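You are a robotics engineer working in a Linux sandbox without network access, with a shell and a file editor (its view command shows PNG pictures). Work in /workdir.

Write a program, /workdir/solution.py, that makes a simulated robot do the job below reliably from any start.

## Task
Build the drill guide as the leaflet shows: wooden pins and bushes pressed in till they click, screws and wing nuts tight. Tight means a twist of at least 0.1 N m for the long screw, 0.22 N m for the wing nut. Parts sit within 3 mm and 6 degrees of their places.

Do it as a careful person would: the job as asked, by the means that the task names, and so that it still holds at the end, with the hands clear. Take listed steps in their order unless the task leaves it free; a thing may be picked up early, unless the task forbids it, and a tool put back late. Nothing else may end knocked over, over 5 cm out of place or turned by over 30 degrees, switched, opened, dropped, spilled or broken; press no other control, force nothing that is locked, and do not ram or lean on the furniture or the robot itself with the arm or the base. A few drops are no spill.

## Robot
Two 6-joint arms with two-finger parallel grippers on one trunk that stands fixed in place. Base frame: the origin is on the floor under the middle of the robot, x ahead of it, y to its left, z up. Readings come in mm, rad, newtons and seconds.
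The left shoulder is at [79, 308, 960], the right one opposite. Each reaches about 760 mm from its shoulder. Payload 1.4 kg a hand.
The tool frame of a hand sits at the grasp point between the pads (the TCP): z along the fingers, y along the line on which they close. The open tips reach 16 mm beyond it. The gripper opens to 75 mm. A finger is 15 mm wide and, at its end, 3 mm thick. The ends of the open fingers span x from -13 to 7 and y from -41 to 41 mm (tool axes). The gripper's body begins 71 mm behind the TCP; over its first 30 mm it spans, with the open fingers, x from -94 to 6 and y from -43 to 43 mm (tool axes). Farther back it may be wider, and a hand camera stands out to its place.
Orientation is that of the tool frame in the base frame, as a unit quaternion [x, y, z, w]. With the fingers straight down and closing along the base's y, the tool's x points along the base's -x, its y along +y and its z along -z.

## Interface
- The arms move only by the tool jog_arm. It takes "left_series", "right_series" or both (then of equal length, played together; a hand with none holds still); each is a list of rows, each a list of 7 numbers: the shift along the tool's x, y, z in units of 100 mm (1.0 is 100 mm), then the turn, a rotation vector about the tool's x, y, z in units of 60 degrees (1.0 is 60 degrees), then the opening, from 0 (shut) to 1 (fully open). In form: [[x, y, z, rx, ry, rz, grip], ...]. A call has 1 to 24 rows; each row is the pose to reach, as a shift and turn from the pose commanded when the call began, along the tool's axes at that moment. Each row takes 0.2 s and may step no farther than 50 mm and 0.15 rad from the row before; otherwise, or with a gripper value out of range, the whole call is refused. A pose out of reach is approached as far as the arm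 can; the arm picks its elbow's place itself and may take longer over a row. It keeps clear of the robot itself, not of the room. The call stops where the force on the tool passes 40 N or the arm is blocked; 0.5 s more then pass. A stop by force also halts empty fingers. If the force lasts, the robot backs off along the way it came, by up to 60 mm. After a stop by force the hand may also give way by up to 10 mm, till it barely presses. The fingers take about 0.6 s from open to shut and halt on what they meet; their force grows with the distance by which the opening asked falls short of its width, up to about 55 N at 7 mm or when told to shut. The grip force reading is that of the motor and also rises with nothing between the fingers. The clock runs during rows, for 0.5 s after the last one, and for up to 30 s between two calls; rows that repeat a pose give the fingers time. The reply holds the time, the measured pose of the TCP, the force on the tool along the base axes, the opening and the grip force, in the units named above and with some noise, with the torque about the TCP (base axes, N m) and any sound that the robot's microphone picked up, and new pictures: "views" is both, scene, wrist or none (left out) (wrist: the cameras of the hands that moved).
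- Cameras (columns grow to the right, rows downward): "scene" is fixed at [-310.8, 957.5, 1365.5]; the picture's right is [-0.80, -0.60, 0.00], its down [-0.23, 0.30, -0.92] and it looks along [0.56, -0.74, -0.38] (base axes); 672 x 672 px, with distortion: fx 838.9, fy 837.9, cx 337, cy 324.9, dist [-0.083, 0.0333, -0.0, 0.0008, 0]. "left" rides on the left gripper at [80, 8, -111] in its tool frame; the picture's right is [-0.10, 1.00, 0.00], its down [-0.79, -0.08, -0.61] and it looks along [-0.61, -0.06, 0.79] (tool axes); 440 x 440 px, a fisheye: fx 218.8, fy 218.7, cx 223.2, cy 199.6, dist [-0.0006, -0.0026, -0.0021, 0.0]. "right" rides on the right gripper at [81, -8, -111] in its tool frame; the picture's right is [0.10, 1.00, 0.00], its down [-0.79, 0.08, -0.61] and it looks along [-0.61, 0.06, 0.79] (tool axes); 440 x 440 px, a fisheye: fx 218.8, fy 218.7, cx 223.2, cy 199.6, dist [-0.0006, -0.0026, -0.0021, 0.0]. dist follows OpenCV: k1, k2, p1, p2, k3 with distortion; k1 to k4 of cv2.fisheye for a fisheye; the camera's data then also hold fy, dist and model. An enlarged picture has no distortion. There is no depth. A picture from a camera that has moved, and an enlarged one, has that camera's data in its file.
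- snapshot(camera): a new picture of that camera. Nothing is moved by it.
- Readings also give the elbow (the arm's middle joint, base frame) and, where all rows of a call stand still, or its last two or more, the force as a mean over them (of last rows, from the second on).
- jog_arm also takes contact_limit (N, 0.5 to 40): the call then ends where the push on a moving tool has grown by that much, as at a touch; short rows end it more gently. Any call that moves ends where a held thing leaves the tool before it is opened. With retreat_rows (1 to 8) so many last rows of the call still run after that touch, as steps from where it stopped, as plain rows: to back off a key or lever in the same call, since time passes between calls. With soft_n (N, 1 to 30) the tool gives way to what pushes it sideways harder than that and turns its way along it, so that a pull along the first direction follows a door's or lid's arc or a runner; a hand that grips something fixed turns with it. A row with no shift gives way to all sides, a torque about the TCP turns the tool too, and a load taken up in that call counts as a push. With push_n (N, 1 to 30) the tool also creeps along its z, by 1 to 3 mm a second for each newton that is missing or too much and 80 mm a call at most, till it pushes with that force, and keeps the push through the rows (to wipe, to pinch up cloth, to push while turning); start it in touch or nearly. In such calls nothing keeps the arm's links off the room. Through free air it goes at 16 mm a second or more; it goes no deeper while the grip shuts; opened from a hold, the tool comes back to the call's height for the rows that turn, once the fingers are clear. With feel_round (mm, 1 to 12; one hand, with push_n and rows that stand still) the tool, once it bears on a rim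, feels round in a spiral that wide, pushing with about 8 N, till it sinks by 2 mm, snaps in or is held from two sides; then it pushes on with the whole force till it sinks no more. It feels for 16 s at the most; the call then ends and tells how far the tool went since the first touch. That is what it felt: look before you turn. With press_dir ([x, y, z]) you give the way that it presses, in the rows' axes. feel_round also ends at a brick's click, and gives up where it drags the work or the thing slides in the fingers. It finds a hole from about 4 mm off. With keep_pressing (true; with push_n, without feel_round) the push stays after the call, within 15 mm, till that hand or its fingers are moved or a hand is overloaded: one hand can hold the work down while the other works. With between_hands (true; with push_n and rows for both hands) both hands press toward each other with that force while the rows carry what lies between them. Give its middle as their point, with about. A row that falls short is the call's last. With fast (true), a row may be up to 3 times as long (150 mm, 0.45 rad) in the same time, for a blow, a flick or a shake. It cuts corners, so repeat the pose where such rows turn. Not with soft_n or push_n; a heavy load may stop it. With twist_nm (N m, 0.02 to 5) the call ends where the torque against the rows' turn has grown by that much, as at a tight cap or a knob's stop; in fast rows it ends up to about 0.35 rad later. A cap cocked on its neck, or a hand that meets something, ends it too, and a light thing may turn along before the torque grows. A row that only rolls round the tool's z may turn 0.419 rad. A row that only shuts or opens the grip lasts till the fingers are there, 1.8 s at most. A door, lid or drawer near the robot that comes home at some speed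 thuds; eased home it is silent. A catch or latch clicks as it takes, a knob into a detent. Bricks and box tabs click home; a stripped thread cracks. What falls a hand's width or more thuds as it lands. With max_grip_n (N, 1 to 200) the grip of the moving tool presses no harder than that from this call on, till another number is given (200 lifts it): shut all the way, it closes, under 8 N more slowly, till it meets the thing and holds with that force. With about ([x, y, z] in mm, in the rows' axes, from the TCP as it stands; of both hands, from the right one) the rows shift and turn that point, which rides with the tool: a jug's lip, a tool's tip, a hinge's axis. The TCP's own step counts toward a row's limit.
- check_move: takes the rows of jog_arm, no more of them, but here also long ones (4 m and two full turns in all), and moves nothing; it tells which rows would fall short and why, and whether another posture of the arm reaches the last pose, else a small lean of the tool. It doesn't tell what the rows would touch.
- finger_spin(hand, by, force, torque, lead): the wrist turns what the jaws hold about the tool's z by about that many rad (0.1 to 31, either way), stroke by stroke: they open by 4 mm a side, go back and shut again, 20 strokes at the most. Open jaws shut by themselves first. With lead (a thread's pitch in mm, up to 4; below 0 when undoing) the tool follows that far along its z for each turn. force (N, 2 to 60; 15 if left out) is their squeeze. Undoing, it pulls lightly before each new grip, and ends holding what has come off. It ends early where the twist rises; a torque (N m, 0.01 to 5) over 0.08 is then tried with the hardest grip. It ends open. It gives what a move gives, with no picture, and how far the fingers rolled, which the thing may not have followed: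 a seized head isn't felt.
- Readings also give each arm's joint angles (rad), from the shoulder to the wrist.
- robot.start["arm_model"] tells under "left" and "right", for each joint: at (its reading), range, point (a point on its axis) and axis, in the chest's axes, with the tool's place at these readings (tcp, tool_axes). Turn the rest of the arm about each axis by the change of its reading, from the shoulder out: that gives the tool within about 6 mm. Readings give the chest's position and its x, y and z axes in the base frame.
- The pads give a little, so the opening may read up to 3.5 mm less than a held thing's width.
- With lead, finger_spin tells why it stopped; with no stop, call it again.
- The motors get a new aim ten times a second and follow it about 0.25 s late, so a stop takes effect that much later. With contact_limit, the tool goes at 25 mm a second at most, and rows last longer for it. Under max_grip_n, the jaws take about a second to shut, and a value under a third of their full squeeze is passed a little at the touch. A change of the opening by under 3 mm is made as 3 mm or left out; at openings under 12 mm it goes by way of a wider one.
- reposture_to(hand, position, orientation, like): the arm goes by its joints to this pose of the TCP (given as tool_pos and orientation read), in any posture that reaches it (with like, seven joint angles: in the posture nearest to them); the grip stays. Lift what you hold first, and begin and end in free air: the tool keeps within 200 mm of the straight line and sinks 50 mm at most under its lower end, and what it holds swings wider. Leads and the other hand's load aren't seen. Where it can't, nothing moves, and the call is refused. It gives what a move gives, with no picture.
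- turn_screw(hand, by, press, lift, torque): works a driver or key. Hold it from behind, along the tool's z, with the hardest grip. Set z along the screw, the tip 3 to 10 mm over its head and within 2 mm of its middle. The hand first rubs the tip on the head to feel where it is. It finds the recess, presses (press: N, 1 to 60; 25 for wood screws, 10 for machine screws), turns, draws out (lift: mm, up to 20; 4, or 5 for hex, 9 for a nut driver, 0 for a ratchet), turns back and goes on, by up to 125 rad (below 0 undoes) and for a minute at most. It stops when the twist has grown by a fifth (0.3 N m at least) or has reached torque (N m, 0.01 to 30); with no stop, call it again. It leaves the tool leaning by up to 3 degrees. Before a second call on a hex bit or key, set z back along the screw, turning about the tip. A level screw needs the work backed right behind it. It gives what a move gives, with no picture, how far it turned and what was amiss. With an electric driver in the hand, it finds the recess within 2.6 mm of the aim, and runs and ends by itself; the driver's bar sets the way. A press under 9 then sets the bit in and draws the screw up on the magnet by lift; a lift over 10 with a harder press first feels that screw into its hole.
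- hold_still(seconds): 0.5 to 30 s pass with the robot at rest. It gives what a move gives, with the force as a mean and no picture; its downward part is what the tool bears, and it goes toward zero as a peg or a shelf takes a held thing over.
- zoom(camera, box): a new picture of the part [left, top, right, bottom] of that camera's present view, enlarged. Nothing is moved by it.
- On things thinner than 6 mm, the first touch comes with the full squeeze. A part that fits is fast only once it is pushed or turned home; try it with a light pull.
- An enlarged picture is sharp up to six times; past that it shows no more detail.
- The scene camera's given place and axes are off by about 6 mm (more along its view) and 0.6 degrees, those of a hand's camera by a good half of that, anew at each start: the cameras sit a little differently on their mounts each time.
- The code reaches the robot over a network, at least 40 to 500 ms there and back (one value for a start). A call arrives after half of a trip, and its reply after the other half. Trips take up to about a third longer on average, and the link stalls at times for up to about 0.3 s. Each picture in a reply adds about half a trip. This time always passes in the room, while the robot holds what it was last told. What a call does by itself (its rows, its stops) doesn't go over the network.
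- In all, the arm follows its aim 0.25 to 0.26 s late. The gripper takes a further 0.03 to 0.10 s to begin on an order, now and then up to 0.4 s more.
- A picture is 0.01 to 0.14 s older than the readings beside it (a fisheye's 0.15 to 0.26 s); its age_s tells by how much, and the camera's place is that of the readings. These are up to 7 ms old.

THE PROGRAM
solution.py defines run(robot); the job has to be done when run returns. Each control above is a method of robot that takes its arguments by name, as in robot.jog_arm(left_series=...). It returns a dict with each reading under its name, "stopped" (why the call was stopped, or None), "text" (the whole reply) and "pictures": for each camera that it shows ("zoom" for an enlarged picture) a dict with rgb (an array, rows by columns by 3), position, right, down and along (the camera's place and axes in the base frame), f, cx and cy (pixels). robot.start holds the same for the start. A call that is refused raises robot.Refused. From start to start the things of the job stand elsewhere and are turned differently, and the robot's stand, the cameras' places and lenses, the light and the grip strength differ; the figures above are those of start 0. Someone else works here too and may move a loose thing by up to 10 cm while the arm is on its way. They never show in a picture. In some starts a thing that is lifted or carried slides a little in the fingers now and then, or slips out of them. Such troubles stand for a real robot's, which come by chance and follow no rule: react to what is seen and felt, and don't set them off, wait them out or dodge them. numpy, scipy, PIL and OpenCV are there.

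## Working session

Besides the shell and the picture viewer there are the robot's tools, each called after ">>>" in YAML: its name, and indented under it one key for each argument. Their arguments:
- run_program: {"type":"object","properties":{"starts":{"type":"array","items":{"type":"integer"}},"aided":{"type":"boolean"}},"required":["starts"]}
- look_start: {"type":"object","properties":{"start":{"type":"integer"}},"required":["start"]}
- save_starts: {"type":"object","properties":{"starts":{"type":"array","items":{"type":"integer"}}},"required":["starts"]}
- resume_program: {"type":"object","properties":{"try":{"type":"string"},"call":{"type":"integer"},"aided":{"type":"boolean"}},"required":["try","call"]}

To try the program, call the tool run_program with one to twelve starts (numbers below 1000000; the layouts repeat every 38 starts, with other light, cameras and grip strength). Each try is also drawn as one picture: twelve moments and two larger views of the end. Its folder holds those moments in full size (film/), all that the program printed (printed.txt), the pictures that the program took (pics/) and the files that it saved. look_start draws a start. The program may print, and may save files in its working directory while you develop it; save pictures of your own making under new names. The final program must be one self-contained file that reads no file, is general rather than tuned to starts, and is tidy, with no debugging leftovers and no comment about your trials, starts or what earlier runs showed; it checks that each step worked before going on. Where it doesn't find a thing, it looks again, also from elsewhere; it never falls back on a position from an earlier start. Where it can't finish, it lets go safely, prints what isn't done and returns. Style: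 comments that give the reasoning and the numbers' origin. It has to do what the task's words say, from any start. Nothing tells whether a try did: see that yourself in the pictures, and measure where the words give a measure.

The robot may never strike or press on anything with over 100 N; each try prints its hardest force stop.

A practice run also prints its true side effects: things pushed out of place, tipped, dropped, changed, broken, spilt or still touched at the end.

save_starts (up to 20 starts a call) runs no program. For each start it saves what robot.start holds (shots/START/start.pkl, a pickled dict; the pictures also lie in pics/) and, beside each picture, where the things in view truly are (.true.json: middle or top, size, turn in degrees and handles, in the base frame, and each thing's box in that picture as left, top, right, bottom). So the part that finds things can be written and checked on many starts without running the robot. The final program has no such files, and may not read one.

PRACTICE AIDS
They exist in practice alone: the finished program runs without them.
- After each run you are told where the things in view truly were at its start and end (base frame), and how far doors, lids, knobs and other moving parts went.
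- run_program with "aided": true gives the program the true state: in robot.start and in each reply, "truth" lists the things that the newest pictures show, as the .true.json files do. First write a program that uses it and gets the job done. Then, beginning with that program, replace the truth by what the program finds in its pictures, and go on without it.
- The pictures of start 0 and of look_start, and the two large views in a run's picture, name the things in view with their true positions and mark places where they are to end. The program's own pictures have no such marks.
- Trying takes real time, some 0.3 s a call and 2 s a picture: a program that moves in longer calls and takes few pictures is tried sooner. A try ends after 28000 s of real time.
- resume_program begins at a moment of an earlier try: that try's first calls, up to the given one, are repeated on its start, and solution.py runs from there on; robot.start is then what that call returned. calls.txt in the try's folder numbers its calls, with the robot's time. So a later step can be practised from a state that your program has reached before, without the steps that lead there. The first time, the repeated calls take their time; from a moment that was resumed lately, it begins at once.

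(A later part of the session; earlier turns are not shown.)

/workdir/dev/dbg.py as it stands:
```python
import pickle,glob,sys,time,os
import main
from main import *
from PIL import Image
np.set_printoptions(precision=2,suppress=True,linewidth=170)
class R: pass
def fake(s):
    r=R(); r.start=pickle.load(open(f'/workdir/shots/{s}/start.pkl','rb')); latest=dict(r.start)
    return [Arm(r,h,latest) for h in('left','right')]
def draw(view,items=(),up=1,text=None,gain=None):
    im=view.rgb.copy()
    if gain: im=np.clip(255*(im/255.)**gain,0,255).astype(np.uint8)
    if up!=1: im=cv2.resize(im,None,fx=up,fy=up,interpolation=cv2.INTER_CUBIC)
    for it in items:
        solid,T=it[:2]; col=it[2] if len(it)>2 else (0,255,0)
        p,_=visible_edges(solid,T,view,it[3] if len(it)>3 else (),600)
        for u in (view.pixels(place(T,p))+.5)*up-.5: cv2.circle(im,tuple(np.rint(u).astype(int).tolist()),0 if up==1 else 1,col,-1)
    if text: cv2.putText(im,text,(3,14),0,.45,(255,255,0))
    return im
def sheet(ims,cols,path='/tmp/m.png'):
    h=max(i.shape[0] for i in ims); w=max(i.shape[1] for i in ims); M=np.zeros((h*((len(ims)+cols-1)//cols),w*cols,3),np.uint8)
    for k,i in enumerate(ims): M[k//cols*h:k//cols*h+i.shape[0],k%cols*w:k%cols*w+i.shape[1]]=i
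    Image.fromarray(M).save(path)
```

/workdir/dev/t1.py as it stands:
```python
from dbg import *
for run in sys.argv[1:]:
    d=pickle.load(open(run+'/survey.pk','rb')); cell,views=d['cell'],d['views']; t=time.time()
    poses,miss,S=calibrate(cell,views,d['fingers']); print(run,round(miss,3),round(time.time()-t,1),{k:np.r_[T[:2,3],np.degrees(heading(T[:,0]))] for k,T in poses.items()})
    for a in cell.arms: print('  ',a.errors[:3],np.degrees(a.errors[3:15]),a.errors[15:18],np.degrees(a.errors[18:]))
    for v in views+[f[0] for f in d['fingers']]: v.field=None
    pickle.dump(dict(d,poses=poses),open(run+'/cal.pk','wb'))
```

```bash
cd /workdir; cat src/45_fit* src/55_survey*
```

```text
# ======================================================================================
# Fitting shapes to the edges in pictures
# ======================================================================================

def edge_field(view):
    """Per pixel, the 2 x 2 tensor of the squared colour gradient, in units of the grain.

    Dividing by the local brightness makes an edge as strong in the hand's shadow as in the
    light. Hue counts more than brightness, as a shadow on the grey mat has no edge in it.
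    """
    if view.field is None:
        red, green, blue = view.rgb.astype(np.float32).transpose(2, 0, 1)
        grey, size = (red + green + blue) / 3, 0.7 if view.lens.get("model") == "fisheye" else 1.2
        planes = [cv2.GaussianBlur(grey, (0, 0), size)]
        planes += [1.5 * cv2.GaussianBlur(channel - green, (0, 0), 1.3 * size) for channel in (red, blue)]
        gx, gy = (np.array([cv2.Sobel(plane, -1, *order) for plane in planes]) for order in ((1, 0), (0, 1)))
        field = np.array([(gx * gx).sum(0), (gx * gy).sum(0), (gy * gy).sum(0)])
        field /= (cv2.GaussianBlur(grey, (0, 0), 8 * size) + 25) ** 2
        view.field = field / max(np.median((field[0] + field[2])[40:180, 60:380]), 1e-4)
    return view.field


def edge_strength(view, pixels, normals):
    """How much more the colour changes across a line than along it."""
    xx, xy, yy = (map_coordinates(plane, np.moveaxis(pixels, -1, 0)[::-1], order=1) for plane in edge_field(view))
    nx, ny = normals[..., 0], normals[..., 1]
    across = np.maximum(xx * nx * nx + 2 * xy * nx * ny + yy * ny * ny, 0)
    return np.maximum(np.sqrt(across) - 0.7 * np.sqrt(np.maximum(xx + yy - across, 0)), 0)


def credit(strength):
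    """0 for grain, towards 1 for a clear edge, so that one bright edge cannot outvote the rest."""
    return strength ** 2 / (strength ** 2 + 2.5 ** 2)


def visible_edges(solid, T, view, cover=(), most=260):
    """Edge points in the solid's frame, and their normals in the picture.

    cover: (solid, pose) pairs that may stand in front. None: not even the hand does.
    """
    points, along = solid.edges(place(inverse(T), view.eye))
    keep = view.shows(place(T, points), None if cover is None else 0.6)
    for other, there in cover or ():
        back = inverse(there)
        keep &= ~screened(place(back @ T, points), place(back, view.eye), other.pieces, 0.05)
    keep = np.nonzero(keep)[0]
    keep = keep[::len(keep) // most + 1]
    tangent = unit(view.pixels(place(T, points[keep] + 0.1 * along[keep])) - view.pixels(place(T, points[keep])))
    return points[keep], tangent[:, ::-1] * (1, -1)


def freedom(shifts=(), turns=()):
    """Ways in which a pose is uncertain: shifts (mm) and turns (rad), each as long as its spread."""
    return np.array([np.r_[v, 0, 0, 0] for v in shifts] + [np.r_[0, 0, 0, v] for v in turns])


def nearest_edges(view, pixels, normals, span):
    """For each pixel, the way along its normal to the best edge within about `span`, and its worth."""
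    steps = np.linspace(-1.5, 1.5, 25) * span
    profile = edge_strength(view, pixels[:, None] + steps[:, None] * normals[:, None], normals[:, None])
    before, here, after = profile[:, :-2], profile[:, 1:-1], profile[:, 2:]
    worth = credit(here) * (here >= np.maximum(before, after)) * np.exp(-0.5 * (steps[1:-1] / span) ** 2)
    pick = np.arange(len(pixels)), worth.argmax(1)
    nudge = 0.5 * (after - before)[pick] / np.maximum((2 * here - before - after)[pick], 1e-6)
    return steps[1:-1][pick[1]] + np.clip(nudge, -1, 1) * (steps[1] - steps[0]), worth[pick]


def fit(solid, T, views, free, reach=2.0, cover=(), pivot=None):
    """Moves a solid, within `free`, till its edges lie on those of the pictures.

    reach is how far off (mm) the edges may be at first. Returns the pose and the share of
    its visible edges that the pictures bear out.
    """
    centre = place(T, solid.middle) if pivot is None else pivot
    amounts, support = np.zeros(len(free)), 0.0

    def moved(u):
        twist = u @ free
        return shifted(swung(T, centre, twist[3:]), twist[:3])

    for width in np.geomspace(reach, min(reach, 0.35), 7):
        now = moved(amounts)
        nudged = [moved(amounts + 0.01 * step) for step in np.eye(len(free))]
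        slopes, offsets, weights, worths = [], [], [], []
        for view in views:
            points, normals = visible_edges(solid, now, view, cover)
            if len(points) >= 8:
                pixels, span = view.pixels(place(now, points)), max(width * view.scale(centre), 1.2)
                offset, worth = nearest_edges(view, pixels, normals, span)
                slope = [((view.pixels(place(other, points)) - pixels) * normals).sum(1) / 0.01 for other in nudged]
                slopes.append(np.array(slope).T / span)
                offsets.append(offset / span)
                # Neighbouring samples share their errors: a picture counts as 60 of them.
                weights.append(9 * worth * min(1, 60 / len(points)))
                worths.append(worth)
        if not slopes:
            return T, 0.0
        slope, offset, weight = np.vstack(slopes), np.concatenate(offsets), np.concatenate(weights)
        change = np.zeros(len(free))
        for _ in range(4):
            trust = weight / (1 + 6 * (offset - slope @ change) ** 2)
            change = np.linalg.solve(slope.T * trust @ slope + np.eye(len(free)), slope.T * trust @ offset - amounts)
        amounts, support = amounts + change, np.concatenate(worths).mean()
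    return moved(amounts), support


def edge_maps(view, blur):
    """Edge credit for eight directions of the normal, widened by `blur` pixels."""
    xx, xy, yy = edge_field(view)
    maps = []
    for angle in np.arange(8) * np.pi / 8:
        nx, ny = np.float32(np.cos(angle)), np.float32(np.sin(angle))
        across = np.maximum(xx * nx * nx + 2 * xy * nx * ny + yy * ny * ny, 0)
        strength = np.maximum(np.sqrt(across) - np.sqrt(np.maximum(xx + yy - across, 0)), 0)
        maps.append(cv2.GaussianBlur(credit(strength), (0, 0), blur))
    return np.array(maps)


def search(solid, guesses, views, shifts, cover=(), keep=3, most=90):
    """Scores each guessed pose at each shift by the edges under it. Returns the best, one per guess."""
    step = np.sort(np.linalg.norm(shifts - shifts[0], axis=1))[1]
    scores = np.zeros((len(guesses), len(shifts)))
    for view in views:
        maps = edge_maps(view, max(0.6, 0.45 * step * view.scale(place(guesses[0], solid.middle))))
        for T, score in zip(guesses, scores):
            points, normals = visible_edges(solid, T, view, cover, most)
            if len(points) >= 8:
                there = place(T, points)
                pixels = view.pixels(there)
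                slopes = np.array([view.pixels(there + axis) - pixels for axis in np.eye(3)])
                pixels = np.rint(pixels + np.tensordot(shifts, slopes, 1)).astype(int)
                pixels = np.clip(pixels, 0, np.array(maps.shape[:0:-1]) - 1)
                bins = np.rint(np.arctan2(normals[:, 1], normals[:, 0]) * 8 / np.pi).astype(int) % 8
                score += maps[bins, pixels[..., 1], pixels[..., 0]].sum(1) / max(len(points), 30)
    return [shifted(guesses[i], shifts[scores[i].argmax()]) for i in np.argsort(-scores.max(1), kind="stable")[:keep]]


def grid(reach, step, first=X, second=Y):
    steps = np.arange(-np.ceil(reach / step), np.ceil(reach / step) + 1) * step
    return np.array([a * first + b * second for a in steps for b in steps if np.hypot(a, b) <= reach + step])


def view_grid(view, point, reach, step, rise):
    """Shifts that move a point evenly over the picture, each the likeliest one that does so.

    rise: how uncertain the point's height is, for 1 mm that its place is.
    """
    ray = unit(point - view.eye)
    across = unit(np.cross(ray, view.pose[:3, 1]) * (1, 1, 0))
    upward = unit(np.cross(across, ray))
    likeliest = upward * (1, 1, rise ** 2)
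    return grid(reach, step, across, likeliest / (likeliest @ upward))


# ======================================================================================
# The survey: where the arms stand, and how their readings are off
# ======================================================================================

# Hand poses (x, y, z, yaw, lean) that between them see all the mat from some 200 mm, and
# that spread each joint over the angles at which it will work.
VIEWPOINTS = {
    "left": [(410, 330, 850, 15, 0), (500, 340, 850, -10, 22), (440, 228, 830, 90, -28), (440, 190, 870, 75, 25),
             (505, 200, 845, 0, 18), (400, 228, 825, 0, 48), (400, 170, 850, -10, -5), (470, 200, 825, -60, 45),
             (440, 200, 880, -95, -25), (510, 70, 850, -20, 20), (400, 20, 850, -25, 5), (430, -30, 825, -110, -25),
             (450, 40, 870, -80, 30), (470, -20, 870, -35, 22), (560, -40, 825, -40, 35)],
    "right": [(400, -470, 850, -15, 0), (520, -460, 850, 0, 20), (480, -420, 825, -10, 45), (515, -340, 850, 10, 15),
              (400, -330, 850, 15, 0), (400, -250, 825, 0, 48), (440, -170, 880, -70, 30), (440, -150, 830, -90, -28),
              (400, -200, 880, 80, -15), (560, -200, 825, 20, 35), (530, -160, 870, 5, 30), (410, -90, 860, 30, 5),
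              (450, -20, 870, 25, 20), (400, 60, 870, 55, 10), (440, 200, 830, 70, 35)],
}


def adjust(arms, sightings, poses):
    """Fits the arms' errors, and the flat poses of the loose things, to all sightings at once.

    A sighting is (view, name, points, pixels, normals, weights): points of the thing `name`
    (one in `poses`, the "bench" or the "hand") were seen at these pixels, measured along the
    normals. The spread of the errors is the prior. Returns the median miss in pixels.
    """
    size = len(ERROR_SPREAD)
    first = {key: i * size for i, key in enumerate(arms)}
    first.update({name: len(arms) * size + 3 * i for i, name in enumerate(poses)})
    prior = np.diag(np.r_[np.ones(len(arms) * size), np.full(3 * len(poses), 1e-6)])
    for i in range(2 * len(arms) - 2):  # both arms stand on one trunk: their feet shift alike, within 8 mm
        prior[np.ix_([i, size + i], [i, size + i])] += (ERROR_SPREAD[i] / 8) ** 2 * np.array([[1, -1], [-1, 1]])
    nudges = [flat_pose(*step[:2], 0, step[2] / 100) for step in 0.001 * np.eye(3)]
    for _ in range(8):
        errors = np.concatenate([arm.errors / ERROR_SPREAD for arm in arms] + [np.zeros(3 * len(poses))])
        normal_matrix, gradient, misses, cameras = prior.copy(), prior @ errors, [], {}
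        for view, name, points, pixels, normals, weights in sightings:
            if view not in cameras:
                varied = view.arm.errors + 0.001 * np.eye(size + 1, size, -1) * ERROR_SPREAD
                cameras[view] = [inverse((np.eye(4) if name == "hand" else view.arm.flange(view.q, view.torques, e))
                                         @ view.arm.mount @ view.arm.seat(e)) for e in varied]
            T = poses.get(name, np.eye(4))
            variants = [back @ T for back in cameras[view]] + [cameras[view][0] @ T @ nudge for nudge in nudges]
            miss, *others = (((project(view.lens, place(V, points)) - pixels) * normals).sum(1) for V in variants)
            slope = np.zeros((len(miss), len(prior)))
            slope[:, first[view.arm]:first[view.arm] + size] = (others[:size] - miss).T / 0.001
            if name in poses:
                slope[:, first[name]:first[name] + 3] = (others[size:] - miss).T / 0.001
            trust = weights / np.sqrt(1 + (miss / 0.5) ** 2)  # a far miss is likely a mismatch
            normal_matrix += slope.T * trust @ slope
            gradient += slope.T * trust @ miss
            misses.append(miss)
        change = -np.linalg.solve(normal_matrix, gradient)
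        for arm in arms:
            arm.errors = arm.errors + change[first[arm]:first[arm] + size] * ERROR_SPREAD
        for name in poses:
            x, y, yaw = change[first[name]:first[name] + 3]
            poses[name] = poses[name] @ flat_pose(x, y, 0, yaw / 100)
    return np.median(abs(np.concatenate(misses)))


def hole_sighting(view, name, holes, pixels):
    """Hole centres as a sighting: each is measured across and down the picture."""
    return (view, name, np.repeat(holes, 2, 0), np.repeat(pixels, 2, 0),
            np.tile(np.eye(2), (len(holes), 1)), np.full(2 * len(holes), 4.0))


def find_bench(cell):
    """Looks for the racks from above all tall things; that tells roughly where the arms stand."""
    arm = cell.left
    for x, y in ((400, 230), (440, 300), (350, 130), (440, 130), (350, 350)):
        arm.follow(arm.line(pose((x, y, 965), hand_axes(0, 3)), 40), wait=3)
        view = arm.snapshot()
        found = find_pattern(view, dark_spots(view), RACK_HOLES, RACK_HOLES[0, 2], 7, yaw_limit=0.5)
        if found:
            adjust([arm], [hole_sighting(view, "bench", *found[1:])], {})
            cell.right.errors[:2] = arm.errors[:2]
            return
    raise Trouble("the racks are nowhere to be seen")


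def commonest(poses):
    """The pose that most of the others agree with."""
    return max(poses, key=lambda A: sum(gap(A, B)[0] < 25 and gap(A, B)[1] < 0.2 for B in poses))


def find_slab(views, kind):
    """The rough pose of the board (pale wood) or the fence (dark wood), from a plan of its colour."""
    solid = SOLIDS[kind]
    red, green, blue = cv2.GaussianBlur(mosaic(views, MAT + 20)[0], (0, 0), 1.5).transpose(2, 0, 1)
    # Both woods are at least 0.12 redder than the mat; paint is far redder still.
    wood, dark = (red - blue > 0.07) & (red - green < 0.4), red - 1.15 * green > 0.14
    likely = wood & (dark if kind == "fence" else ~dark)
    likely = cv2.resize((likely & (PLAN_Y < 330)).astype(np.float32), None, fx=0.5, fy=0.5, interpolation=cv2.INTER_AREA)
    x, y = np.mgrid[-200:201:2, -200:201:2]
    best = []
    for yaw in np.radians(np.arange(-45, 45, 1.5)):
        beyond = np.maximum(abs(x * np.cos(yaw) + y * np.sin(yaw)) - solid.high[0],
                            abs(y * np.cos(yaw) - x * np.sin(yaw)) - solid.high[1])
        template = np.where(beyond < 0, 1, np.where(beyond < 14, -0.8, 0)).astype(np.float32)
        score = cv2.filter2D(likely, -1, template, borderType=cv2.BORDER_CONSTANT) / (beyond < 0).sum()
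        i, j = np.unravel_index(score.argmax(), score.shape)
        best.append((score[i, j], PLAN_X[2 * i], PLAN_Y[2 * j], MAT, yaw))
    return flat_pose(*max(best)[1:]) if max(best)[0] > 0.3 else None


def settle_slab(solid, T, views):
    """A slab's pose from a rough one, and how well the pictures bear it out."""
    guesses = [T @ flat_pose(0, 0, 0, yaw) for yaw in np.radians(np.arange(-5, 5.1, 1))]
    T = search(solid, guesses, views, grid(16, 2), most=200)[0]
    return fit(solid, T, views, freedom((5 * X, 5 * Y), (0.03 * Z,)), 3)


def edge_sightings(view, poses, rough):
    """Matches the edges of all big things. rough: first shift the whole scene onto the picture."""
    solids = {"bench": (BENCH, np.eye(4)), **{name: (SOLIDS[name], T) for name, T in poses.items()}}
    offset = np.eye(4)
    if rough:
        scene = Solid.joined(solids.values())
        scene.middle = view.eye + 180 * view.pose[:3, 2]
        offset = search(scene, [offset], [view], grid(24, 2, *view.pose[:3, :2].T), most=400)[0]
        offset = fit(scene, offset, [view], freedom(4 * np.eye(3), 0.02 * np.eye(3)), 4)[0]
    sightings = []
    for name, (solid, T) in solids.items():
        cover = [(other, offset @ there) for other, there in solids.values() if other is not solid]
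        points, normals = visible_edges(solid, offset @ T, view, cover, 400)
        near = view.scale(place(T, points)) > 0.6
        points, normals = points[near], normals[near]
        if len(points) >= 8:
            pixels = view.pixels(place(offset @ T, points))
            way, worth = nearest_edges(view, pixels, normals, 1.5)
            sightings.append((view, name, points, pixels + way[:, None] * normals, normals, 0.7 * worth ** 2))
    return sightings


def finger_sightings(arm):
    """The fingertips at two openings: the known way between them tells how far off they are."""
    sightings, offset = [], np.eye(4)
    for opening in (14, 45, 75):
        # Their rounded corners make the tips look shorter than they are.
        tips = Solid([piece - (0.7, 0, 2.5) for piece in finger_pieces(arm.grip(opening))[::3]], spacing=0.6)
        tips.samples = tips.samples[tips.samples[:, 2] > -6]
        view = arm.close_up(place(arm.pose(), tips.samples[:, :3]), 8)
        T = search(tips, [view.tool @ offset], [view], grid(2 if sightings else 10, 0.7, *view.pose[:3, :2].T), None)[0]
        T, support = fit(tips, T, [view], freedom(4 * np.eye(3)), 2, None)
        if support < 0.4:
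            raise Trouble(f"the {arm.name} camera does not show its fingertips")
        offset = inverse(view.tool) @ T
        points, normals = visible_edges(tips, T, view, None)
        pixels = view.pixels(place(T, points))
        way, worth = nearest_edges(view, pixels, normals, 1.5)
        sightings.append((view, "hand", points, pixels + way[:, None] * normals, normals, worth ** 2))
    return sightings


def tour(cell, arms=None):
    """Pictures from all over the mat."""
    views = []
    for arm in arms or cell.arms:
        for viewpoint in VIEWPOINTS[arm.name]:
            T = cell.viewpoint(arm, *viewpoint)
            if T is not None:
                cell.travel(arm, T, 75)
                views.append(arm.snapshot())
    return views


def survey(cell):
    """Takes pictures all over the mat, and of the fingertips against the pale board."""
    find_bench(cell)
    views, fingers = [], []
    for arm in cell.arms:
        views += tour(cell, [arm])
        cell.travel(arm, cell.viewpoint(arm, 500, 60 * arm.side - 112, 850, -25 * arm.side, 15))
        fingers += finger_sightings(arm)
    return views, fingers


def calibrate(cell, views, fingers):
    """Calibrates both arms: first on the patterns of holes, then on all edges of the big things.

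    Returns the poses of board, fence and plate.
    """
    sightings, plates = [], []
    for view in views:
        spots = dark_spots(view)
        racks = find_pattern(view, spots, RACK_HOLES, RACK_HOLES[0, 2], 7, yaw_limit=0.3)
        plate = find_pattern(view, spots, PLATE_HOLES, MAT + 12, 9)
        if racks and np.linalg.norm(place(racks[0], RACK_HOLES[5, :3]) - RACK_HOLES[5, :3]) < 60:
            sightings.append(hole_sighting(view, "bench", *racks[1:]))
        if plate:
            sightings.append(hole_sighting(view, "plate", *plate[1:]))
            plates.append(plate[0])
    poses = {"plate": commonest(plates)} if plates else {}
    adjust(cell.arms, sightings + fingers, poses)
    for view in views:
        view.update()
    for arm in cell.arms:
        arm.mat_colour = mat_colour([view for view in views if view.arm is arm])
    for kind in ("board", "fence"):
        T = find_slab(views, kind)
        if T is not None:
            poses[kind] = settle_slab(SOLIDS[kind], T, views)[0]
    for rough in (True, True, False, False):
        sightings = [sighting for view in views for sighting in edge_sightings(view, poses, rough)]
        miss = adjust(cell.arms, sightings + fingers, poses)
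        for view in views:
            view.update()
    note("calibrated", miss, cell.left.errors[:3], cell.right.errors[:3])
    return poses
```

```bash
cd /workdir; cat src/60_parts* src/20_bench*; sed -n 1,45p src/10_geometry.py
```

```text
# ======================================================================================
# Finding the loose parts
# ======================================================================================

# The tilts (degrees from upright) at which each kind can rest: on an end, on its side,
# on head and tip, or leaning on something.
TILTS = {
    "blue bush": (0, 25, 48, 72, 90, 180), "red bush": (0, 25, 48, 72, 90, 180),
    "index pin": (0, 30, 55, 75, 90, 180), "screw": (86, 70, 100), "pin": (90, 0),
    "wing nut": (90, 0, 60, 115), "stop block": (0,), "washer": (0, 30, 55, 75), "fence": (0,), "plate": (0,),
}
PAINTED = {"blue bush", "red bush", "index pin", "stop block"}
ROUND = {"blue bush", "red bush", "index pin", "screw", "pin", "washer"}


def floor_at(cell, points, *without):
    """The height of what lies under each point: table, mat, or a slab lying on the mat."""
    on_mat = (points[:, 0] > MAT_X[0]) & (points[:, 1] > MAT_Y[0]) & (points[:, 1] < MAT_Y[1])
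    height = np.where(on_mat, MAT, TABLE)
    for thing in cell.things:
        if thing.kind in ("board", "fence", "plate") and thing not in without:
            corners = thing.solid.parts[0]
            local = place(inverse(thing.pose), points)
            top = thing.pose[2, 3] + corners[:, 2].max()
            above = (abs(local[:, :2]) < corners[:, :2].max(0)).all(1) & (points[:, 2] > top - 6)
            height = np.where(above, np.maximum(height, top), height)
    return height


def let_down(cell, kind, T, *without):
    """A part's pose moved straight up or down till it touches what it lies on."""
    for x, y, z in WASHER_PLACES:
        if kind == "washer" and np.hypot(T[0, 3] - x, T[1, 3] - y) < 14 and abs(T[2, 2]) > 0.95:
            return shifted(T, Z * (z - T[2, 3]))
    floor = floor_at(cell, place(T, SOLIDS[kind].middle[None]), *without)[0]
    return shifted(T, Z * (floor - place(T, SOLIDS[kind].corners)[:, 2].min()))


def resting(cell, kind, middle, tilt, yaw, *without, roll=0):
    """A part rolled about its z axis, tilted about its y axis, turned (degrees), and let down at a place."""
    axes = Rotation.from_euler("ZYZ", (yaw, tilt, roll), degrees=True).as_matrix()
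    return let_down(cell, kind, pose(middle, axes) @ pose(-SOLIDS[kind].middle), *without)


def rest_poses(cell, kind, middle, *without):
    """All the ways in which a part may rest about a place."""
    step = {"screw": 5, "stop block": 6}.get(kind, 15)
    poses = []
    for tilt in TILTS[kind]:
        level = tilt % 180 == 0
        yaws = [0] if level and kind in ROUND else range(0, 180 if level else 360, step)
        rolls = (0, -18, 18) if (kind, tilt) == ("wing nut", 90) else (0,)  # it rolls till a wing touches
        poses += [resting(cell, kind, middle, tilt, yaw, *without, roll=roll) for yaw in yaws for roll in rolls]
    return poses


def tilt_of(T):
    return np.degrees(np.arccos(np.clip(T[2, 2], -1, 1)))


def resting_freedom(kind, T, rays):
    """How a resting part's pose is uncertain. Along the rays it may move to make up for its size."""
    turns = [] if kind in ROUND else [0.15 * Z]
    if 10 < tilt_of(T) < 170:
        tipping = unit(np.cross(Z, T[:3, 2]))
        turns = [0.15 * Z, 0.1 * tipping] if kind in ROUND else [0.15 * Z, 0.01 * tipping, 0.03 * T[:3, 2]]
    return freedom((4 * X, 4 * Y, *rays), turns)


def neighbours(cell, thing, middle, reach=70):
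    """What may hide a part at this place, for `cover`."""
    near = [other for other in cell.things if other is not thing
            and np.linalg.norm(other.middle - middle) < other.solid.radius + reach]
    return [(other.solid, other.pose) for other in near] + [(RACK_SHAPES, np.eye(4))]


def painted(kind, logs, glare=0.0):
    """Where colours (logarithms of red, green and blue) are those of a kind's paint or wood."""
    red, green, blue = np.moveaxis(logs, -1, 0)
    return {"blue bush": np.minimum(blue - red - 0.45, blue - green - 0.15),
            "index pin": np.minimum(green - blue - 0.65, 0.4 - red + green),
            "pin": np.minimum(red - blue - 0.25, green)}.get(kind, red - green - 0.55) > -glare


def sureness(kind, T, support, views, cover):
    """0 to 1: the support of a pose, less where little of the part shows or its colour is missing."""
    solid, shares, colours = SOLIDS[kind], [], []
    for view in views:
        edges = solid.edges(place(inverse(T), view.eye))[0]
        shares.append(len(visible_edges(solid, T, view, cover, len(edges) + 1)[0]) / len(edges))
        if kind in PAINTED:
            head = solid.parts[-1]
            points = place(T, np.vstack([head.mean(0) + (head - head.mean(0)) * (s, s, 0.9) for s in (0.55, 0.85)]))
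            seen = view.shows(points) & ~screened(place(inverse(T), points), place(inverse(T), view.eye), solid.pieces[:-1])
            for other, there in cover:
                seen &= ~screened(place(inverse(there), points), place(inverse(there), view.eye), other.pieces)
            columns, rows = np.rint(view.pixels(points[seen])).astype(int).T
            colours += list(painted(kind, np.log(view.rgb[rows, columns] + 8.0), glare=0.25))
    colour = np.sum(colours) / (len(colours) + 1) if kind in PAINTED else 1
    return support * np.sqrt(min(np.mean(shares) / 0.8, 1)) * min(0.15 + colour, 1)


def recognise(cell, kind, middle, views, shifts, thing=None):
    """The rest pose near a place that the pictures bear out best, and how sure that is."""
    solid, cover = SOLIDS[kind], neighbours(cell, thing, middle)
    others = cell.obstacles(thing)

    def refined(T):
        # A part's size in a picture is a poor guide to its range (3 % are 4 mm): what it rests on tells that.
        ray = unit(sum(unit(middle - view.eye) for view in views))
        T, support = fit(solid, T, views, resting_freedom(kind, T, [ray]), 2, cover)
        if 0.5 < tilt_of(T) < 12:  # nothing rests at so slight a tilt
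            return refined(let_down(cell, kind, swung(T, place(T, solid.middle), np.cross(T[:3, 2], Z)), thing))
        farther = (let_down(cell, kind, T, thing) - T)[2, 3] / ray[2]
        rests = shifted(T, ray * farther)
        # The camera's place is good to some 3 mm, so the part may seem that far inside something.
        inside = max(-others.clearance(place(rests, solid.skin)) - 3, 0)
        balanced = kind == "wing nut" and abs(T[2, 1]) < 0.15 and tilt_of(T) > 75  # level wings are rare
        return rests, sureness(kind, T, support, views, cover) - 0.08 * inside - 0.03 * max(abs(farther) - 6, 0) - 0.04 * balanced

    guesses = search(solid, rest_poses(cell, kind, middle, thing), views, shifts, cover, keep=12)
    if thing:
        guesses += search(solid, [let_down(cell, kind, thing.pose, thing)], views, shifts, cover)
    return max(map(refined, guesses), key=lambda result: result[1])


def peaks(values, spacing, least, most):
    """The highest values of a plan, a spacing apart, with their places."""
    values, found = values.copy(), []
    while len(found) < most and values.max() > least:
        i, j = np.unravel_index(values.argmax(), values.shape)
        found.append((values[i, j], np.array([PLAN_X[i], PLAN_Y[j], 0])))
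        cv2.circle(values, (int(j), int(i)), spacing, 0, -1)
    return found


def disc(size):
    return cv2.getStructuringElement(cv2.MORPH_ELLIPSE, (size, size))


def gleams(plan, seen):
    """0 to 1 for bare metal: it is bluer than the mat, and has narrow highlights, as no shadow has."""
    # What runs on for 70 mm along x or y is the mat's edge or grain, so it is taken away.
    odd = [plan - median_filter(plan[::2, ::2], size).repeat(2, 0).repeat(2, 1)[:, :len(PLAN_Y)]
           for size in ((35, 1, 1), (1, 35, 1))]
    hue = np.min([cv2.GaussianBlur(d @ (-0.4, -0.6, 1), (0, 0), 0.8) for d in odd], 0)
    narrow = cv2.morphologyEx(np.float32(np.where(seen, plan[..., 1], 3)), cv2.MORPH_TOPHAT, disc(9))
    highlight = np.min([narrow] + [abs(d[..., 1]) for d in odd], 0)
    seen = seen & (PLAN_X[:, None] > MAT_X[0] + 1) & (PLAN_Y > MAT_Y[0] + 3) & (plan @ (-1, 0, 1) < 0.5)
    return np.float32(np.clip(np.maximum(hue, 0) / 0.07 + highlight / 0.3 - 0.2, 0, 1) * seen)


def likely_places(cell, kind, views, most, slab=None):
    """Where a plan of the mat, or of a slab's top, shows a kind's colour or, for bare metal, a gleam of its shape."""
    level = slab.pieces[0][:, 2].max() if slab else MAT
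    known = [piece for thing in cell.things for piece in thing.pieces if piece[:, 2].max() > level + 1]
    plan, seen = mosaic(views, level + (4 if kind == "screw" else 10), known + FURNITURE)
    if slab:
        seen &= distance_plan(slab.pieces[:1]) < 1
    return [(likeness, point + Z * (level + 10)) for likeness, point in likely_cells(kind, plan * seen[..., None] if slab else plan, seen, most)]


def likely_cells(kind, plan, seen, most):
    if kind in ("wing nut", "washer"):
        return peaks(cv2.GaussianBlur(gleams(plan, seen), (0, 0), 7), 28, 0.15, most)
    if kind == "screw":
        values, streaks = gleams(plan, seen), []
        x, y = np.mgrid[-20:21, -20:21]
        for yaw in np.radians(np.arange(0, 180, 12)):
            along, across = abs(x * np.cos(yaw) + y * np.sin(yaw)), abs(y * np.cos(yaw) - x * np.sin(yaw))
            bar, flanks = (along < 17) & (across < 2.6), (along < 14) & (across > 6) & (across < 12)
            streaks.append(cv2.filter2D(values, -1, np.float32(bar / bar.sum() - 1.5 * flanks / flanks.sum())))
        return peaks(np.max(streaks, 0), 22, 0.12, most)
    colour = painted(kind, plan)
    # Stop blocks and red bushes differ in size: only a block, its hole filled, holds a 31 mm disc.
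    wide = cv2.morphologyEx(np.uint8(binary_fill_holes(colour)), cv2.MORPH_OPEN, disc(31))
    colour = wide if kind == "stop block" else colour & (cv2.dilate(wide, disc(25)) == 0)
    size = 12 if kind == "stop block" else 5
    return peaks(cv2.GaussianBlur(np.float32(colour), (0, 0), size), 3 * size, 0.2, most)


def best_views(views, point, count=3):
    around = point + circle(12, 0, count=6)
    merit = [view.shows(around).mean() ** 2 * view.scale(point) * unit(view.eye - point)[2] for view in views]
    return [views[i] for i in np.argsort(merit)[::-1][:count] if merit[i] > 0.6 * max(merit) > 0]


def find_parts(cell, kind, count, views, on_slabs=False):
    """Up to `count` parts of a kind that the cell does not know of yet, the clearest first."""
    found, places = [], likely_places(cell, kind, views, count + 3)
    for slab in (thing for thing in cell.things if on_slabs and thing.kind in SLABS):
        places += likely_places(cell, kind, views, 2, slab)
    for likeness, middle in places:
        chosen = best_views(views, middle)
        if chosen:
            T, support = recognise(cell, kind, middle, chosen, grid(10, 1.5))
            found.append((likeness * support, T))
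    things = []
    for _, T in sorted(found, key=lambda result: -result[0]):
        thing = Thing(kind, T)
        if all(np.linalg.norm(thing.middle - other.middle) > 14 for other in things + cell.things):
            things.append(thing)
    return things[:count]


# ======================================================================================
# The bench and its parts, measured from pictures
# ======================================================================================
# All places are in the bench's frame, which is tied to the wooden racks that are fixed on
# the mat: x away from the robot, y to its left, z up from the floor. Where each arm stands
# in this frame is part of its calibration.

MAT = 742.0
TABLE = 730.0
MAT_X, MAT_Y = (320.0, 860.0), (-562.0, 338.0)

# Holes as (x, y, z, diameter), in the frame of what they are drilled in.
RACK_HOLES = np.array([(405, 168 + 40 * i, 756, 13) for i in range(4)]
                      + [(460, 188 + 40 * i, 756, 13) for i in range(3)]
                      + [(525, 162, 758, 6), (525, 204, 758, 6)], float)
BOARD_HOLES = np.array([(40, y, 21, d) for y, d in ((-80, 6), (-48, 10), (48, 10), (80, 6))], float)
PLATE_HOLES = np.array([(-13, 32 * i, 12, 12.2) for i in range(-3, 4)]
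                       + [(10, y, 12, d) for y, d in ((-80, 6.8), (-48, 10.6), (48, 10.6), (80, 6.8))]
                       + [(11, 0, 12, 8.6)], float)
FENCE_HOLES = np.array([(0, y, 20, d) for y, d in ((-80, 6.6), (-48, 10.6), (48, 10.6), (80, 6.6))], float)


def rings(holes):
    return [(*hole, 1) for hole in holes]


# Each part has its origin in the middle of its lowest face, and z pointing up as built in.
WING = ((6.3, 1.7), (11.5, 3.7), (19.2, 13.9), (19.2, 19.8), (12.7, 20.9), (6.7, 11.4))  # (radius, height)
BUSH = [lathe((9, 0), (11.5, 1), (11.5, 11)), lathe((18, 11), (18, 21))]
SOLIDS = {
    "board": Solid([block((-65, 65), (-180, 180), (3, 21))]
                   + [lathe((8, 21), (8, 49.2), (6.4, 50), y=y) for y in (-155, 155)], rings(BOARD_HOLES), 2.5),
    "fence": Solid([block((-15, 15), (-180, 180), (0, 20))], rings(FENCE_HOLES), 2.5),
    "plate": Solid([block((-25, 25), (-114, 114), (0, 12))], rings(PLATE_HOLES), 2.5),
    "pin": Solid([lathe((7.5, 0), (10, 2), (10, 42), (7.5, 44))]),
    "screw": Solid([lathe((5, 0), (6, 0.8), (6, 38)), lathe((11, 38), (11, 40.5), (9, 42))]),
    "blue bush": Solid(BUSH, [(0, 0, 21, 5.7, 1), (0, 0, 0, 5.7, -1)]),
    "red bush": Solid(BUSH, [(0, 0, 21, 7.7, 1), (0, 0, 0, 7.7, -1)]),
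    "stop block": Solid([block((-24.5, 24.5), (-18, 18), (0, 20))], [(0, 0, 20, 9.8, 1), (0, 0, 0, 9.8, -1)]),
    "washer": Solid([lathe((24, 0), (24, 2))], [(0, 0, 2, 8.4, 1)]),
    "wing nut": Solid([lathe((15.8, 0), (15.8, 10.5))]
                      + [np.array([(x, side * r, z) for r, z in WING for x in (-1.9, 1.9)]) for side in (-1, 1)],
                      [(0, 0, 10.5, 8.6, 1), (0, 0, 0, 8.6, -1)]),
    "index pin": Solid([lathe((6, 0), (7.7, 1.5), (7.7, 11)), lathe((12, 11), (12, 25.5)),
                        lathe((20, 25.5), (20, 36.8), (14, 41))]),
}

WEIGHTS = {"fence": 1.5, "plate": 3.0}  # N; the other parts are too light to make the arm sag

PIN_PLACES = [(525, 246, MAT), (525, 288, MAT)]
WASHER_PLACES = [(475, -362, 752), (475, -422, 752)]
SUPPORTS = [block((312, 1000), (-570, 1200), (690, TABLE)), block(MAT_X, MAT_Y, (TABLE, MAT))]
RACKS = [block((391, 419), (148, 308), (MAT, 756)), block((446, 474), (168, 288), (MAT, 756)),
         block((511, 539), (100, 308), (MAT, 758))]
FURNITURE = RACKS + [
    *[lathe((14, MAT), (14, z), x=x, y=y) for x, y, z in WASHER_PLACES],  # the washers' pegs
    *[lathe((7, z), (7, z + 8), x=x, y=y) for x, y, z in WASHER_PLACES],
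    block((625, 685), (118, 318), (MAT, 812)),  # the tool stand and its two drivers, which turn at a touch
    lathe((44, 812), (44, 955), x=655, y=178),
    lathe((68, 812), (68, 1005), x=655, y=260),
    np.vstack([block((665, 900), (-325, 100), (MAT,)), block((770, 900), (-325, 100), (1030,))]),  # the leaflet
    block((560, 657), (343, 454), (TABLE, 752)),  # the tray and the other kit behind it
    block((680, 900), (330, 480), (TABLE, 900)),
    block((-200, 1000), (-800, -595), (0, 1500)),  # the wall
]
RACK_SHAPES = Solid(RACKS, spacing=10)
BENCH = Solid(RACKS + [block(MAT_X, MAT_Y, (TABLE, MAT))] + [lathe((24, z), (24, z + 2), x=x, y=y) for x, y, z in WASHER_PLACES],
              rings(RACK_HOLES), 4)


"""Builds the drill guide of the leaflet with two soft arms and their hand cameras."""
import copy
import functools
import itertools

import cv2
import numpy as np
from scipy.ndimage import binary_fill_holes, map_coordinates, median_filter
from scipy.optimize import least_squares
from scipy.spatial import ConvexHull
from scipy.spatial.transform import Rotation

# ======================================================================================
# Poses: 4 x 4 matrices in mm
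# ======================================================================================

X, Y, Z = np.eye(3)


class Trouble(Exception):
    """A step did not work out; the text says what was seen or felt."""


class NoWay(Trouble):
    """A hand cannot get to a pose without meeting something."""


class Lost(Trouble):
    """A part is not where it is thought to be."""

    def __init__(self, thing, how):
        super().__init__(f"the {thing.kind} {how}")
        thing.lost = True


def note(*what):  # DEV
    pass  # DEV


def unit(v):
    return v / np.maximum(np.linalg.norm(v, axis=-1, keepdims=True), 1e-12)


def turn(vector):
    return cv2.Rodrigues(np.array(vector, float))[0]
```

```bash
cd /workdir; cat dev/ex.py; cat /tmp/t1.py; cat /tmp/body.py | head -60; ls -d 07*; ls; nproc
```

```text
"""dev-only: restore a saved cell in a resumed run; notes go to the printout and to picture sheets"""
import sys,time,pickle; sys.path.insert(0,'/workdir/dev')
import main
from main import *
from rec import *
from dbg import draw,sheet
np.set_printoptions(precision=1,suppress=True,linewidth=170)
IMS=[]; STATE={'quiet':()}
def note(*what):
    out=[]; pics=[]
    for w in what:
        if isinstance(w,Cell): keep(w,'s%s'%what[1],quiet=True); out.append('t=%.0f cpu=%.0f'%(w.left.latest['time'],time.process_time()))
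        elif isinstance(w,list) and len(w) and isinstance(w[0],View): pass
        elif isinstance(w,tuple) and len(w) and isinstance(w[0],View): pics.append(w)
        elif isinstance(w,(float,np.floating)): out.append('%.2f'%w)
        else: out.append(str(w))
    r=STATE.get('r'); line=f"[{r.n if r else ''}] "+' '.join(out)
    for w in pics:
        items=[(w[i],w[i+1],c) for i,c in zip(range(1,len(w),2),((0,255,0),(255,0,255),(0,255,255)))]
        IMS.append(cv2.resize(draw(w[0],items,text=line[:50]),(440,440))); line+=f' #{len(IMS)-1}'
        cv2.imwrite(f'n{len(IMS)-1:03d}.jpg',IMS[-1][...,::-1]); 
        if STATE.get('views') and len(w)>1:
            v=copy.copy(w[0]); v.field=None; v.arm=None; pickle.dump((what[:2] if isinstance(what[1],str) else what[:1],v,w[2]),open(f'v{len(IMS)-1:03d}.pk','wb'))
        if STATE.get('lean'): IMS[-1]=None
    if r: r.log.write('  NOTE '+line+'\n'); r.log.flush()
    if str(what[0]) not in STATE['quiet']: print(line)
main.note=note
def restore(robot,path,n=None):
    d=pickle.load(open(path,'rb')); cell=d['cell']; r=Rec(robot,n or d['n']); STATE['r']=r
    pad(cell)
    latest=cell.left.latest; latest.update(robot.start)
    for a in cell.arms:
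        a.robot=r; a.latest=latest; a.free=getattr(a,"free",0.); a.heard=""; a.span=a.width()
        if n or not d.get('aims'): a.anchor()
    for t in cell.things: t.failures=getattr(t,"failures",0); t.lost=getattr(t,"lost",False); t.solid=SOLIDS[t.kind]; t.seat=getattr(t,'seat',None); t.pose=pose(t.pose[:3,3],Rotation.from_matrix(t.pose[:3,:3]).as_matrix())
    return cell,r,d
def keep(cell,name,quiet=False,**kw):
    r=cell.left.robot; lat=cell.left.latest; pics=lat.pop('pictures',None); save(dict(cell=cell,n=r.n,aims=True,**kw),name+'.pk')
    if not quiet: note('state',name,'call',r.n)
def desc(T): return np.r_[T[:3,3],np.degrees(turn_vector(T))]
def extra(arm):
    t=arm.latest['text']; return [l[:110] for l in t.split('\n') if not l.startswith(('left_','right_','chest','time','left joints','right joints','stops so far'))]
def kinds(cell,kind): return [t for t in cell.things if t.kind==kind]
def load_view(arm,stem,width=28):
    import json
    d=json.load(open(stem+'.json')); d['rgb']=cv2.imread(stem+'.png')[...,::-1].copy(); arm.latest[f'{arm.name}_gripper_width']=width
    if 'dist' not in d and 'zoom' not in stem: d={**arm.lens,**d}
    return View(arm,d)
def unpickle(path):
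    d=pickle.load(open(path,'rb'))
    for t in d['cell'].things: t.solid=SOLIDS[t.kind]; t.failures=0; t.lost=False
    pad(d["cell"])
    return d
def pad(cell):
    cell.lane=getattr(cell,'lane',[])
    for t in cell.things: t.clicked=getattr(t,'clicked',False); t.seat=getattr(t,'seat',None)
    for a in cell.arms: a.free=getattr(a,'free',0.); a.heard=''; a.held=getattr(a,'held',None)
    for a in cell.arms: a.mat_colour=getattr(a,'mat_colour',np.array([4.9,4.9,4.8]))
    for t in cell.things: t.fast=getattr(t,'fast',bool(t.seat))
    for a in cell.arms: a.errors=np.r_[a.errors,np.zeros(len(ERROR_SPREAD)-len(a.errors))]

QUIET=('lower','slide','push','in hand','work','look','stroke','state','pressed','high','plan','grip','felt','hop','pushed','wiggled','caught','HEARD','stock','pulled','calibrated','DONE')
def whole(robot,quiet=QUIET):
    """the whole job with a log"""
    r=Rec(robot); STATE.update(r=r,quiet=quiet,lean=True); main.print=lambda *a:note('SAY',*a) if not str(a[0]).startswith('Trouble') else None
    try: main.run(r)
    finally: note('END','t=%.0f cpu=%.0f'%(r.time,time.process_time()))
def onward(robot,path,quiet=QUIET,last=19):
    """the rest of the job from a kept state"""
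    cell,r,d=restore(robot,path); STATE.update(quiet=quiet,lean=True); main.print=lambda *a:None
    for i,seat in enumerate(SEATS[:last+1]):
        if i<=int(os.path.basename(path)[1:-3]): continue
        if i in(0,4): persist(cell,r,bring_board)
        if not persist(cell,r,build_in,seat): break
        note('DONE',i,seat.kind,cell)
    for t in cell.things: t.lost=False
    persist(cell,r,stand_clear); note('END',i)

class Enough(BaseException): pass
def trial(robot,seats=range(20),cap=4300,tries=5,before=None,quiet=QUIET):
    """the job, or some of its seats; a seat that fails is skipped; ends at a simulated time"""
    import traceback
    r=Rec(robot); STATE.update(r=r,quiet=quiet+('seek',),lean=True); main.print=lambda *a:None
    cell=Cell(r)
    def keep_on(step,*args):
        for _ in range(tries):
            if r.time>cap: raise Enough
            try:
                free_hands(cell)
                for t in [t for t in cell.things if t.lost]: find_again(cell,t)
                step(cell,*args); return True
            except (Trouble,r.Refused) as e: note('TROUBLE',e)
            except Exception: note('BUG',traceback.format_exc()[-700:])
        return False
    try:
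        keep_on(take_stock)
        for i in seats:
            if i in (0,4) or (i>4 and 4 not in seats and i==min(k for k in seats if k>4)): keep_on(bring_board); cell.lane=[]
            if i==0 and before: keep_on(before)
            if keep_on(build_in,SEATS[i]): note('DONE',i,SEATS[i].kind,cell)
            else:
                note('FAILED',i,SEATS[i].kind)
                if i<4: break
    except Enough: note('CAP')
    try:
        for t in cell.things: t.lost=False
        free_hands(cell); stand_clear(cell)
    finally: note('END','t=%.0f cpu=%.0f'%(r.time,time.process_time()))
def start_number():
    import re
    m=re.search(r'start(\d+)',os.getcwd()); return int(m.group(1)) if m else -1
def washer_flat(cell):
    t=cell.all('washer')[0]
    if t.middle[2]>748: note('washer to mat',move_to(cell,t,stands_aside(cell,t,t.pose)),t.middle)
def survey_views(run):
    """the cell as the survey left it, and the survey's pictures"""
    import glob
    d='/workdir/runs/'+run; cell=unpickle(d+'/s-1.pk')['cell']; views=[]
    fs=sorted(glob.glob(d+'/pics/*.png'),key=lambda f:int(os.path.basename(f).split('_')[0])); zooms=0
    for f in fs[4:]:
        cam=f[:-4].split('_')[-1]
        if cam=='zoom':
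            zooms+=1
            if zooms==6: break
            continue
        views.append(load_view(getattr(cell,cam),f[:-4],75))
    for a in cell.arms: a.mat_colour=mat_colour([v for v in views if v.arm is a])
    return cell,views
def noted_views(run,pattern):
    """(match, view, the notes after it) for each note that matches; the view is the newest picture then"""
    import glob,re
    d='/workdir/runs/'+run; cell=unpickle(d+'/s-1.pk')['cell']
    fs=sorted(glob.glob(d+'/pics/*.png'),key=lambda f:int(os.path.basename(f).split('_')[0]))[3:]
    L=open(d+'/log.txt').read().replace('np.float64','').split('\n'); k=-1; w={'l':75,'r':75}; out=[]
    for i,l in enumerate(L):
        p=l.split()
        if len(p)>2 and p[0].isdigit():
            if p[1] in('zoom','snapshot'): k+=1; h=p[2]
            else:
                m=re.search(r' w=([\d.]+)',l)
                if m: w[p[2]]=float(m.group(1))
        m=re.search(pattern,l) if 'NOTE' in l else None
        if m: out.append((m,(lambda f=fs[k][:-4],h=h,wd=w[h]:load_view(cell.left if h=='l' else cell.right,f,wd)),[x for x in L[i+1:i+60] if 'NOTE' in x and ' lower ' not in x]))
    return cell,out
import sys; sys.path.insert(0,'/workdir/dev')
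from ex import *
np.set_printoptions(precision=2)
ims=[]
for run in sys.argv[1:]:
    cell,views=survey_views(run)
    plan,seen=mosaic(views,MAT+20)
    P=cv2.GaussianBlur(plan, (0, 0), 1.5)
    red, green, blue = P.transpose(2, 0, 1)
    out=[]
    for name,(x,y,dx,dy) in dict(board=(570,-112,55,170),fence=(455,-112,9,170),mat=(620,-450,30,80)).items():
        s=P[x-300-dx:x-300+dx,y+575-dy:y+575+dy].reshape(-1,3)
        out.append(f"{name} rb{np.percentile(s[:,0]-s[:,2],[5,95])} rg{np.percentile(s[:,0]-s[:,1],[5,95])} g{np.percentile(s[:,1],[5,95])}")
    res=[settle_slab(SOLIDS[k],find_slab(views,k),views) for k in('board','fence')]
    print(run[9:],*out,[(T[:2,3].round().tolist(),round(s,2)) for T,s in res])
    likely = (red - blue > 0.12) & (red - green < 0.3) & (green > 0.1)
    ims.append(np.clip(np.exp(plan)*90,0,255).astype(np.uint8)[::2,::2])
cv2.imwrite('/tmp/m.png',np.vstack([np.hstack(ims[i:i+3]) for i in range(0,len(ims),3)])[...,::-1])
import sys,re,ast; sys.path.insert(0,'/workdir/dev')
from main import *
np.set_printoptions(precision=2,suppress=True,linewidth=170)
import glob
seen=set()
for f in sorted(glob.glob('runs/07[0-4]*/log.txt')):
    L=open(f).read().split('\n')
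    for i,l in enumerate(L):
        if 'the arm would meet' in l or ('out of reach' in l and 'NOTE' not in l):
            why=re.search(r'row \d+ \((.*?)\)',l); 
            nx=[m for m in L[i+1:i+4] if 'reposture_to' in m]
            if not nx: continue
            a=ast.literal_eval(re.search(r"(\{'hand.*?\})",nx[0]).group(1))
            key=(f,tuple(np.round(np.array(a['position'])/15)))
            if key in seen: continue
            seen.add(key)
            R=Rotation.from_quat(a['orientation']).as_matrix(); p=np.array(a['position']); s=1 if a['hand']=='left' else -1
            T=pose(p-(60,300*s,960),R); q=joints_for(T); fr=chain(q)
            print(f[5:17],l.split()[0],a['hand'],why and why.group(1)[6:],'\n   tcp',p,'cam',(p+R@(80,8*s,-111)).round(),'wristp',(fr[3][:3,3]+(60,300*s,960)).round(),'wristy',(fr[4][:3,3]+(60,300*s,960)).round(),'elbow',(fr[2][:3,3]+(60,300*s,960)).round(),'q',q, 'z',R[:,2],'x',R[:,0])
build.py
dev
montage.py
pics
runs
shots
solution.py
src
start0
2ls: cannot access '07*': No such file or directory
```

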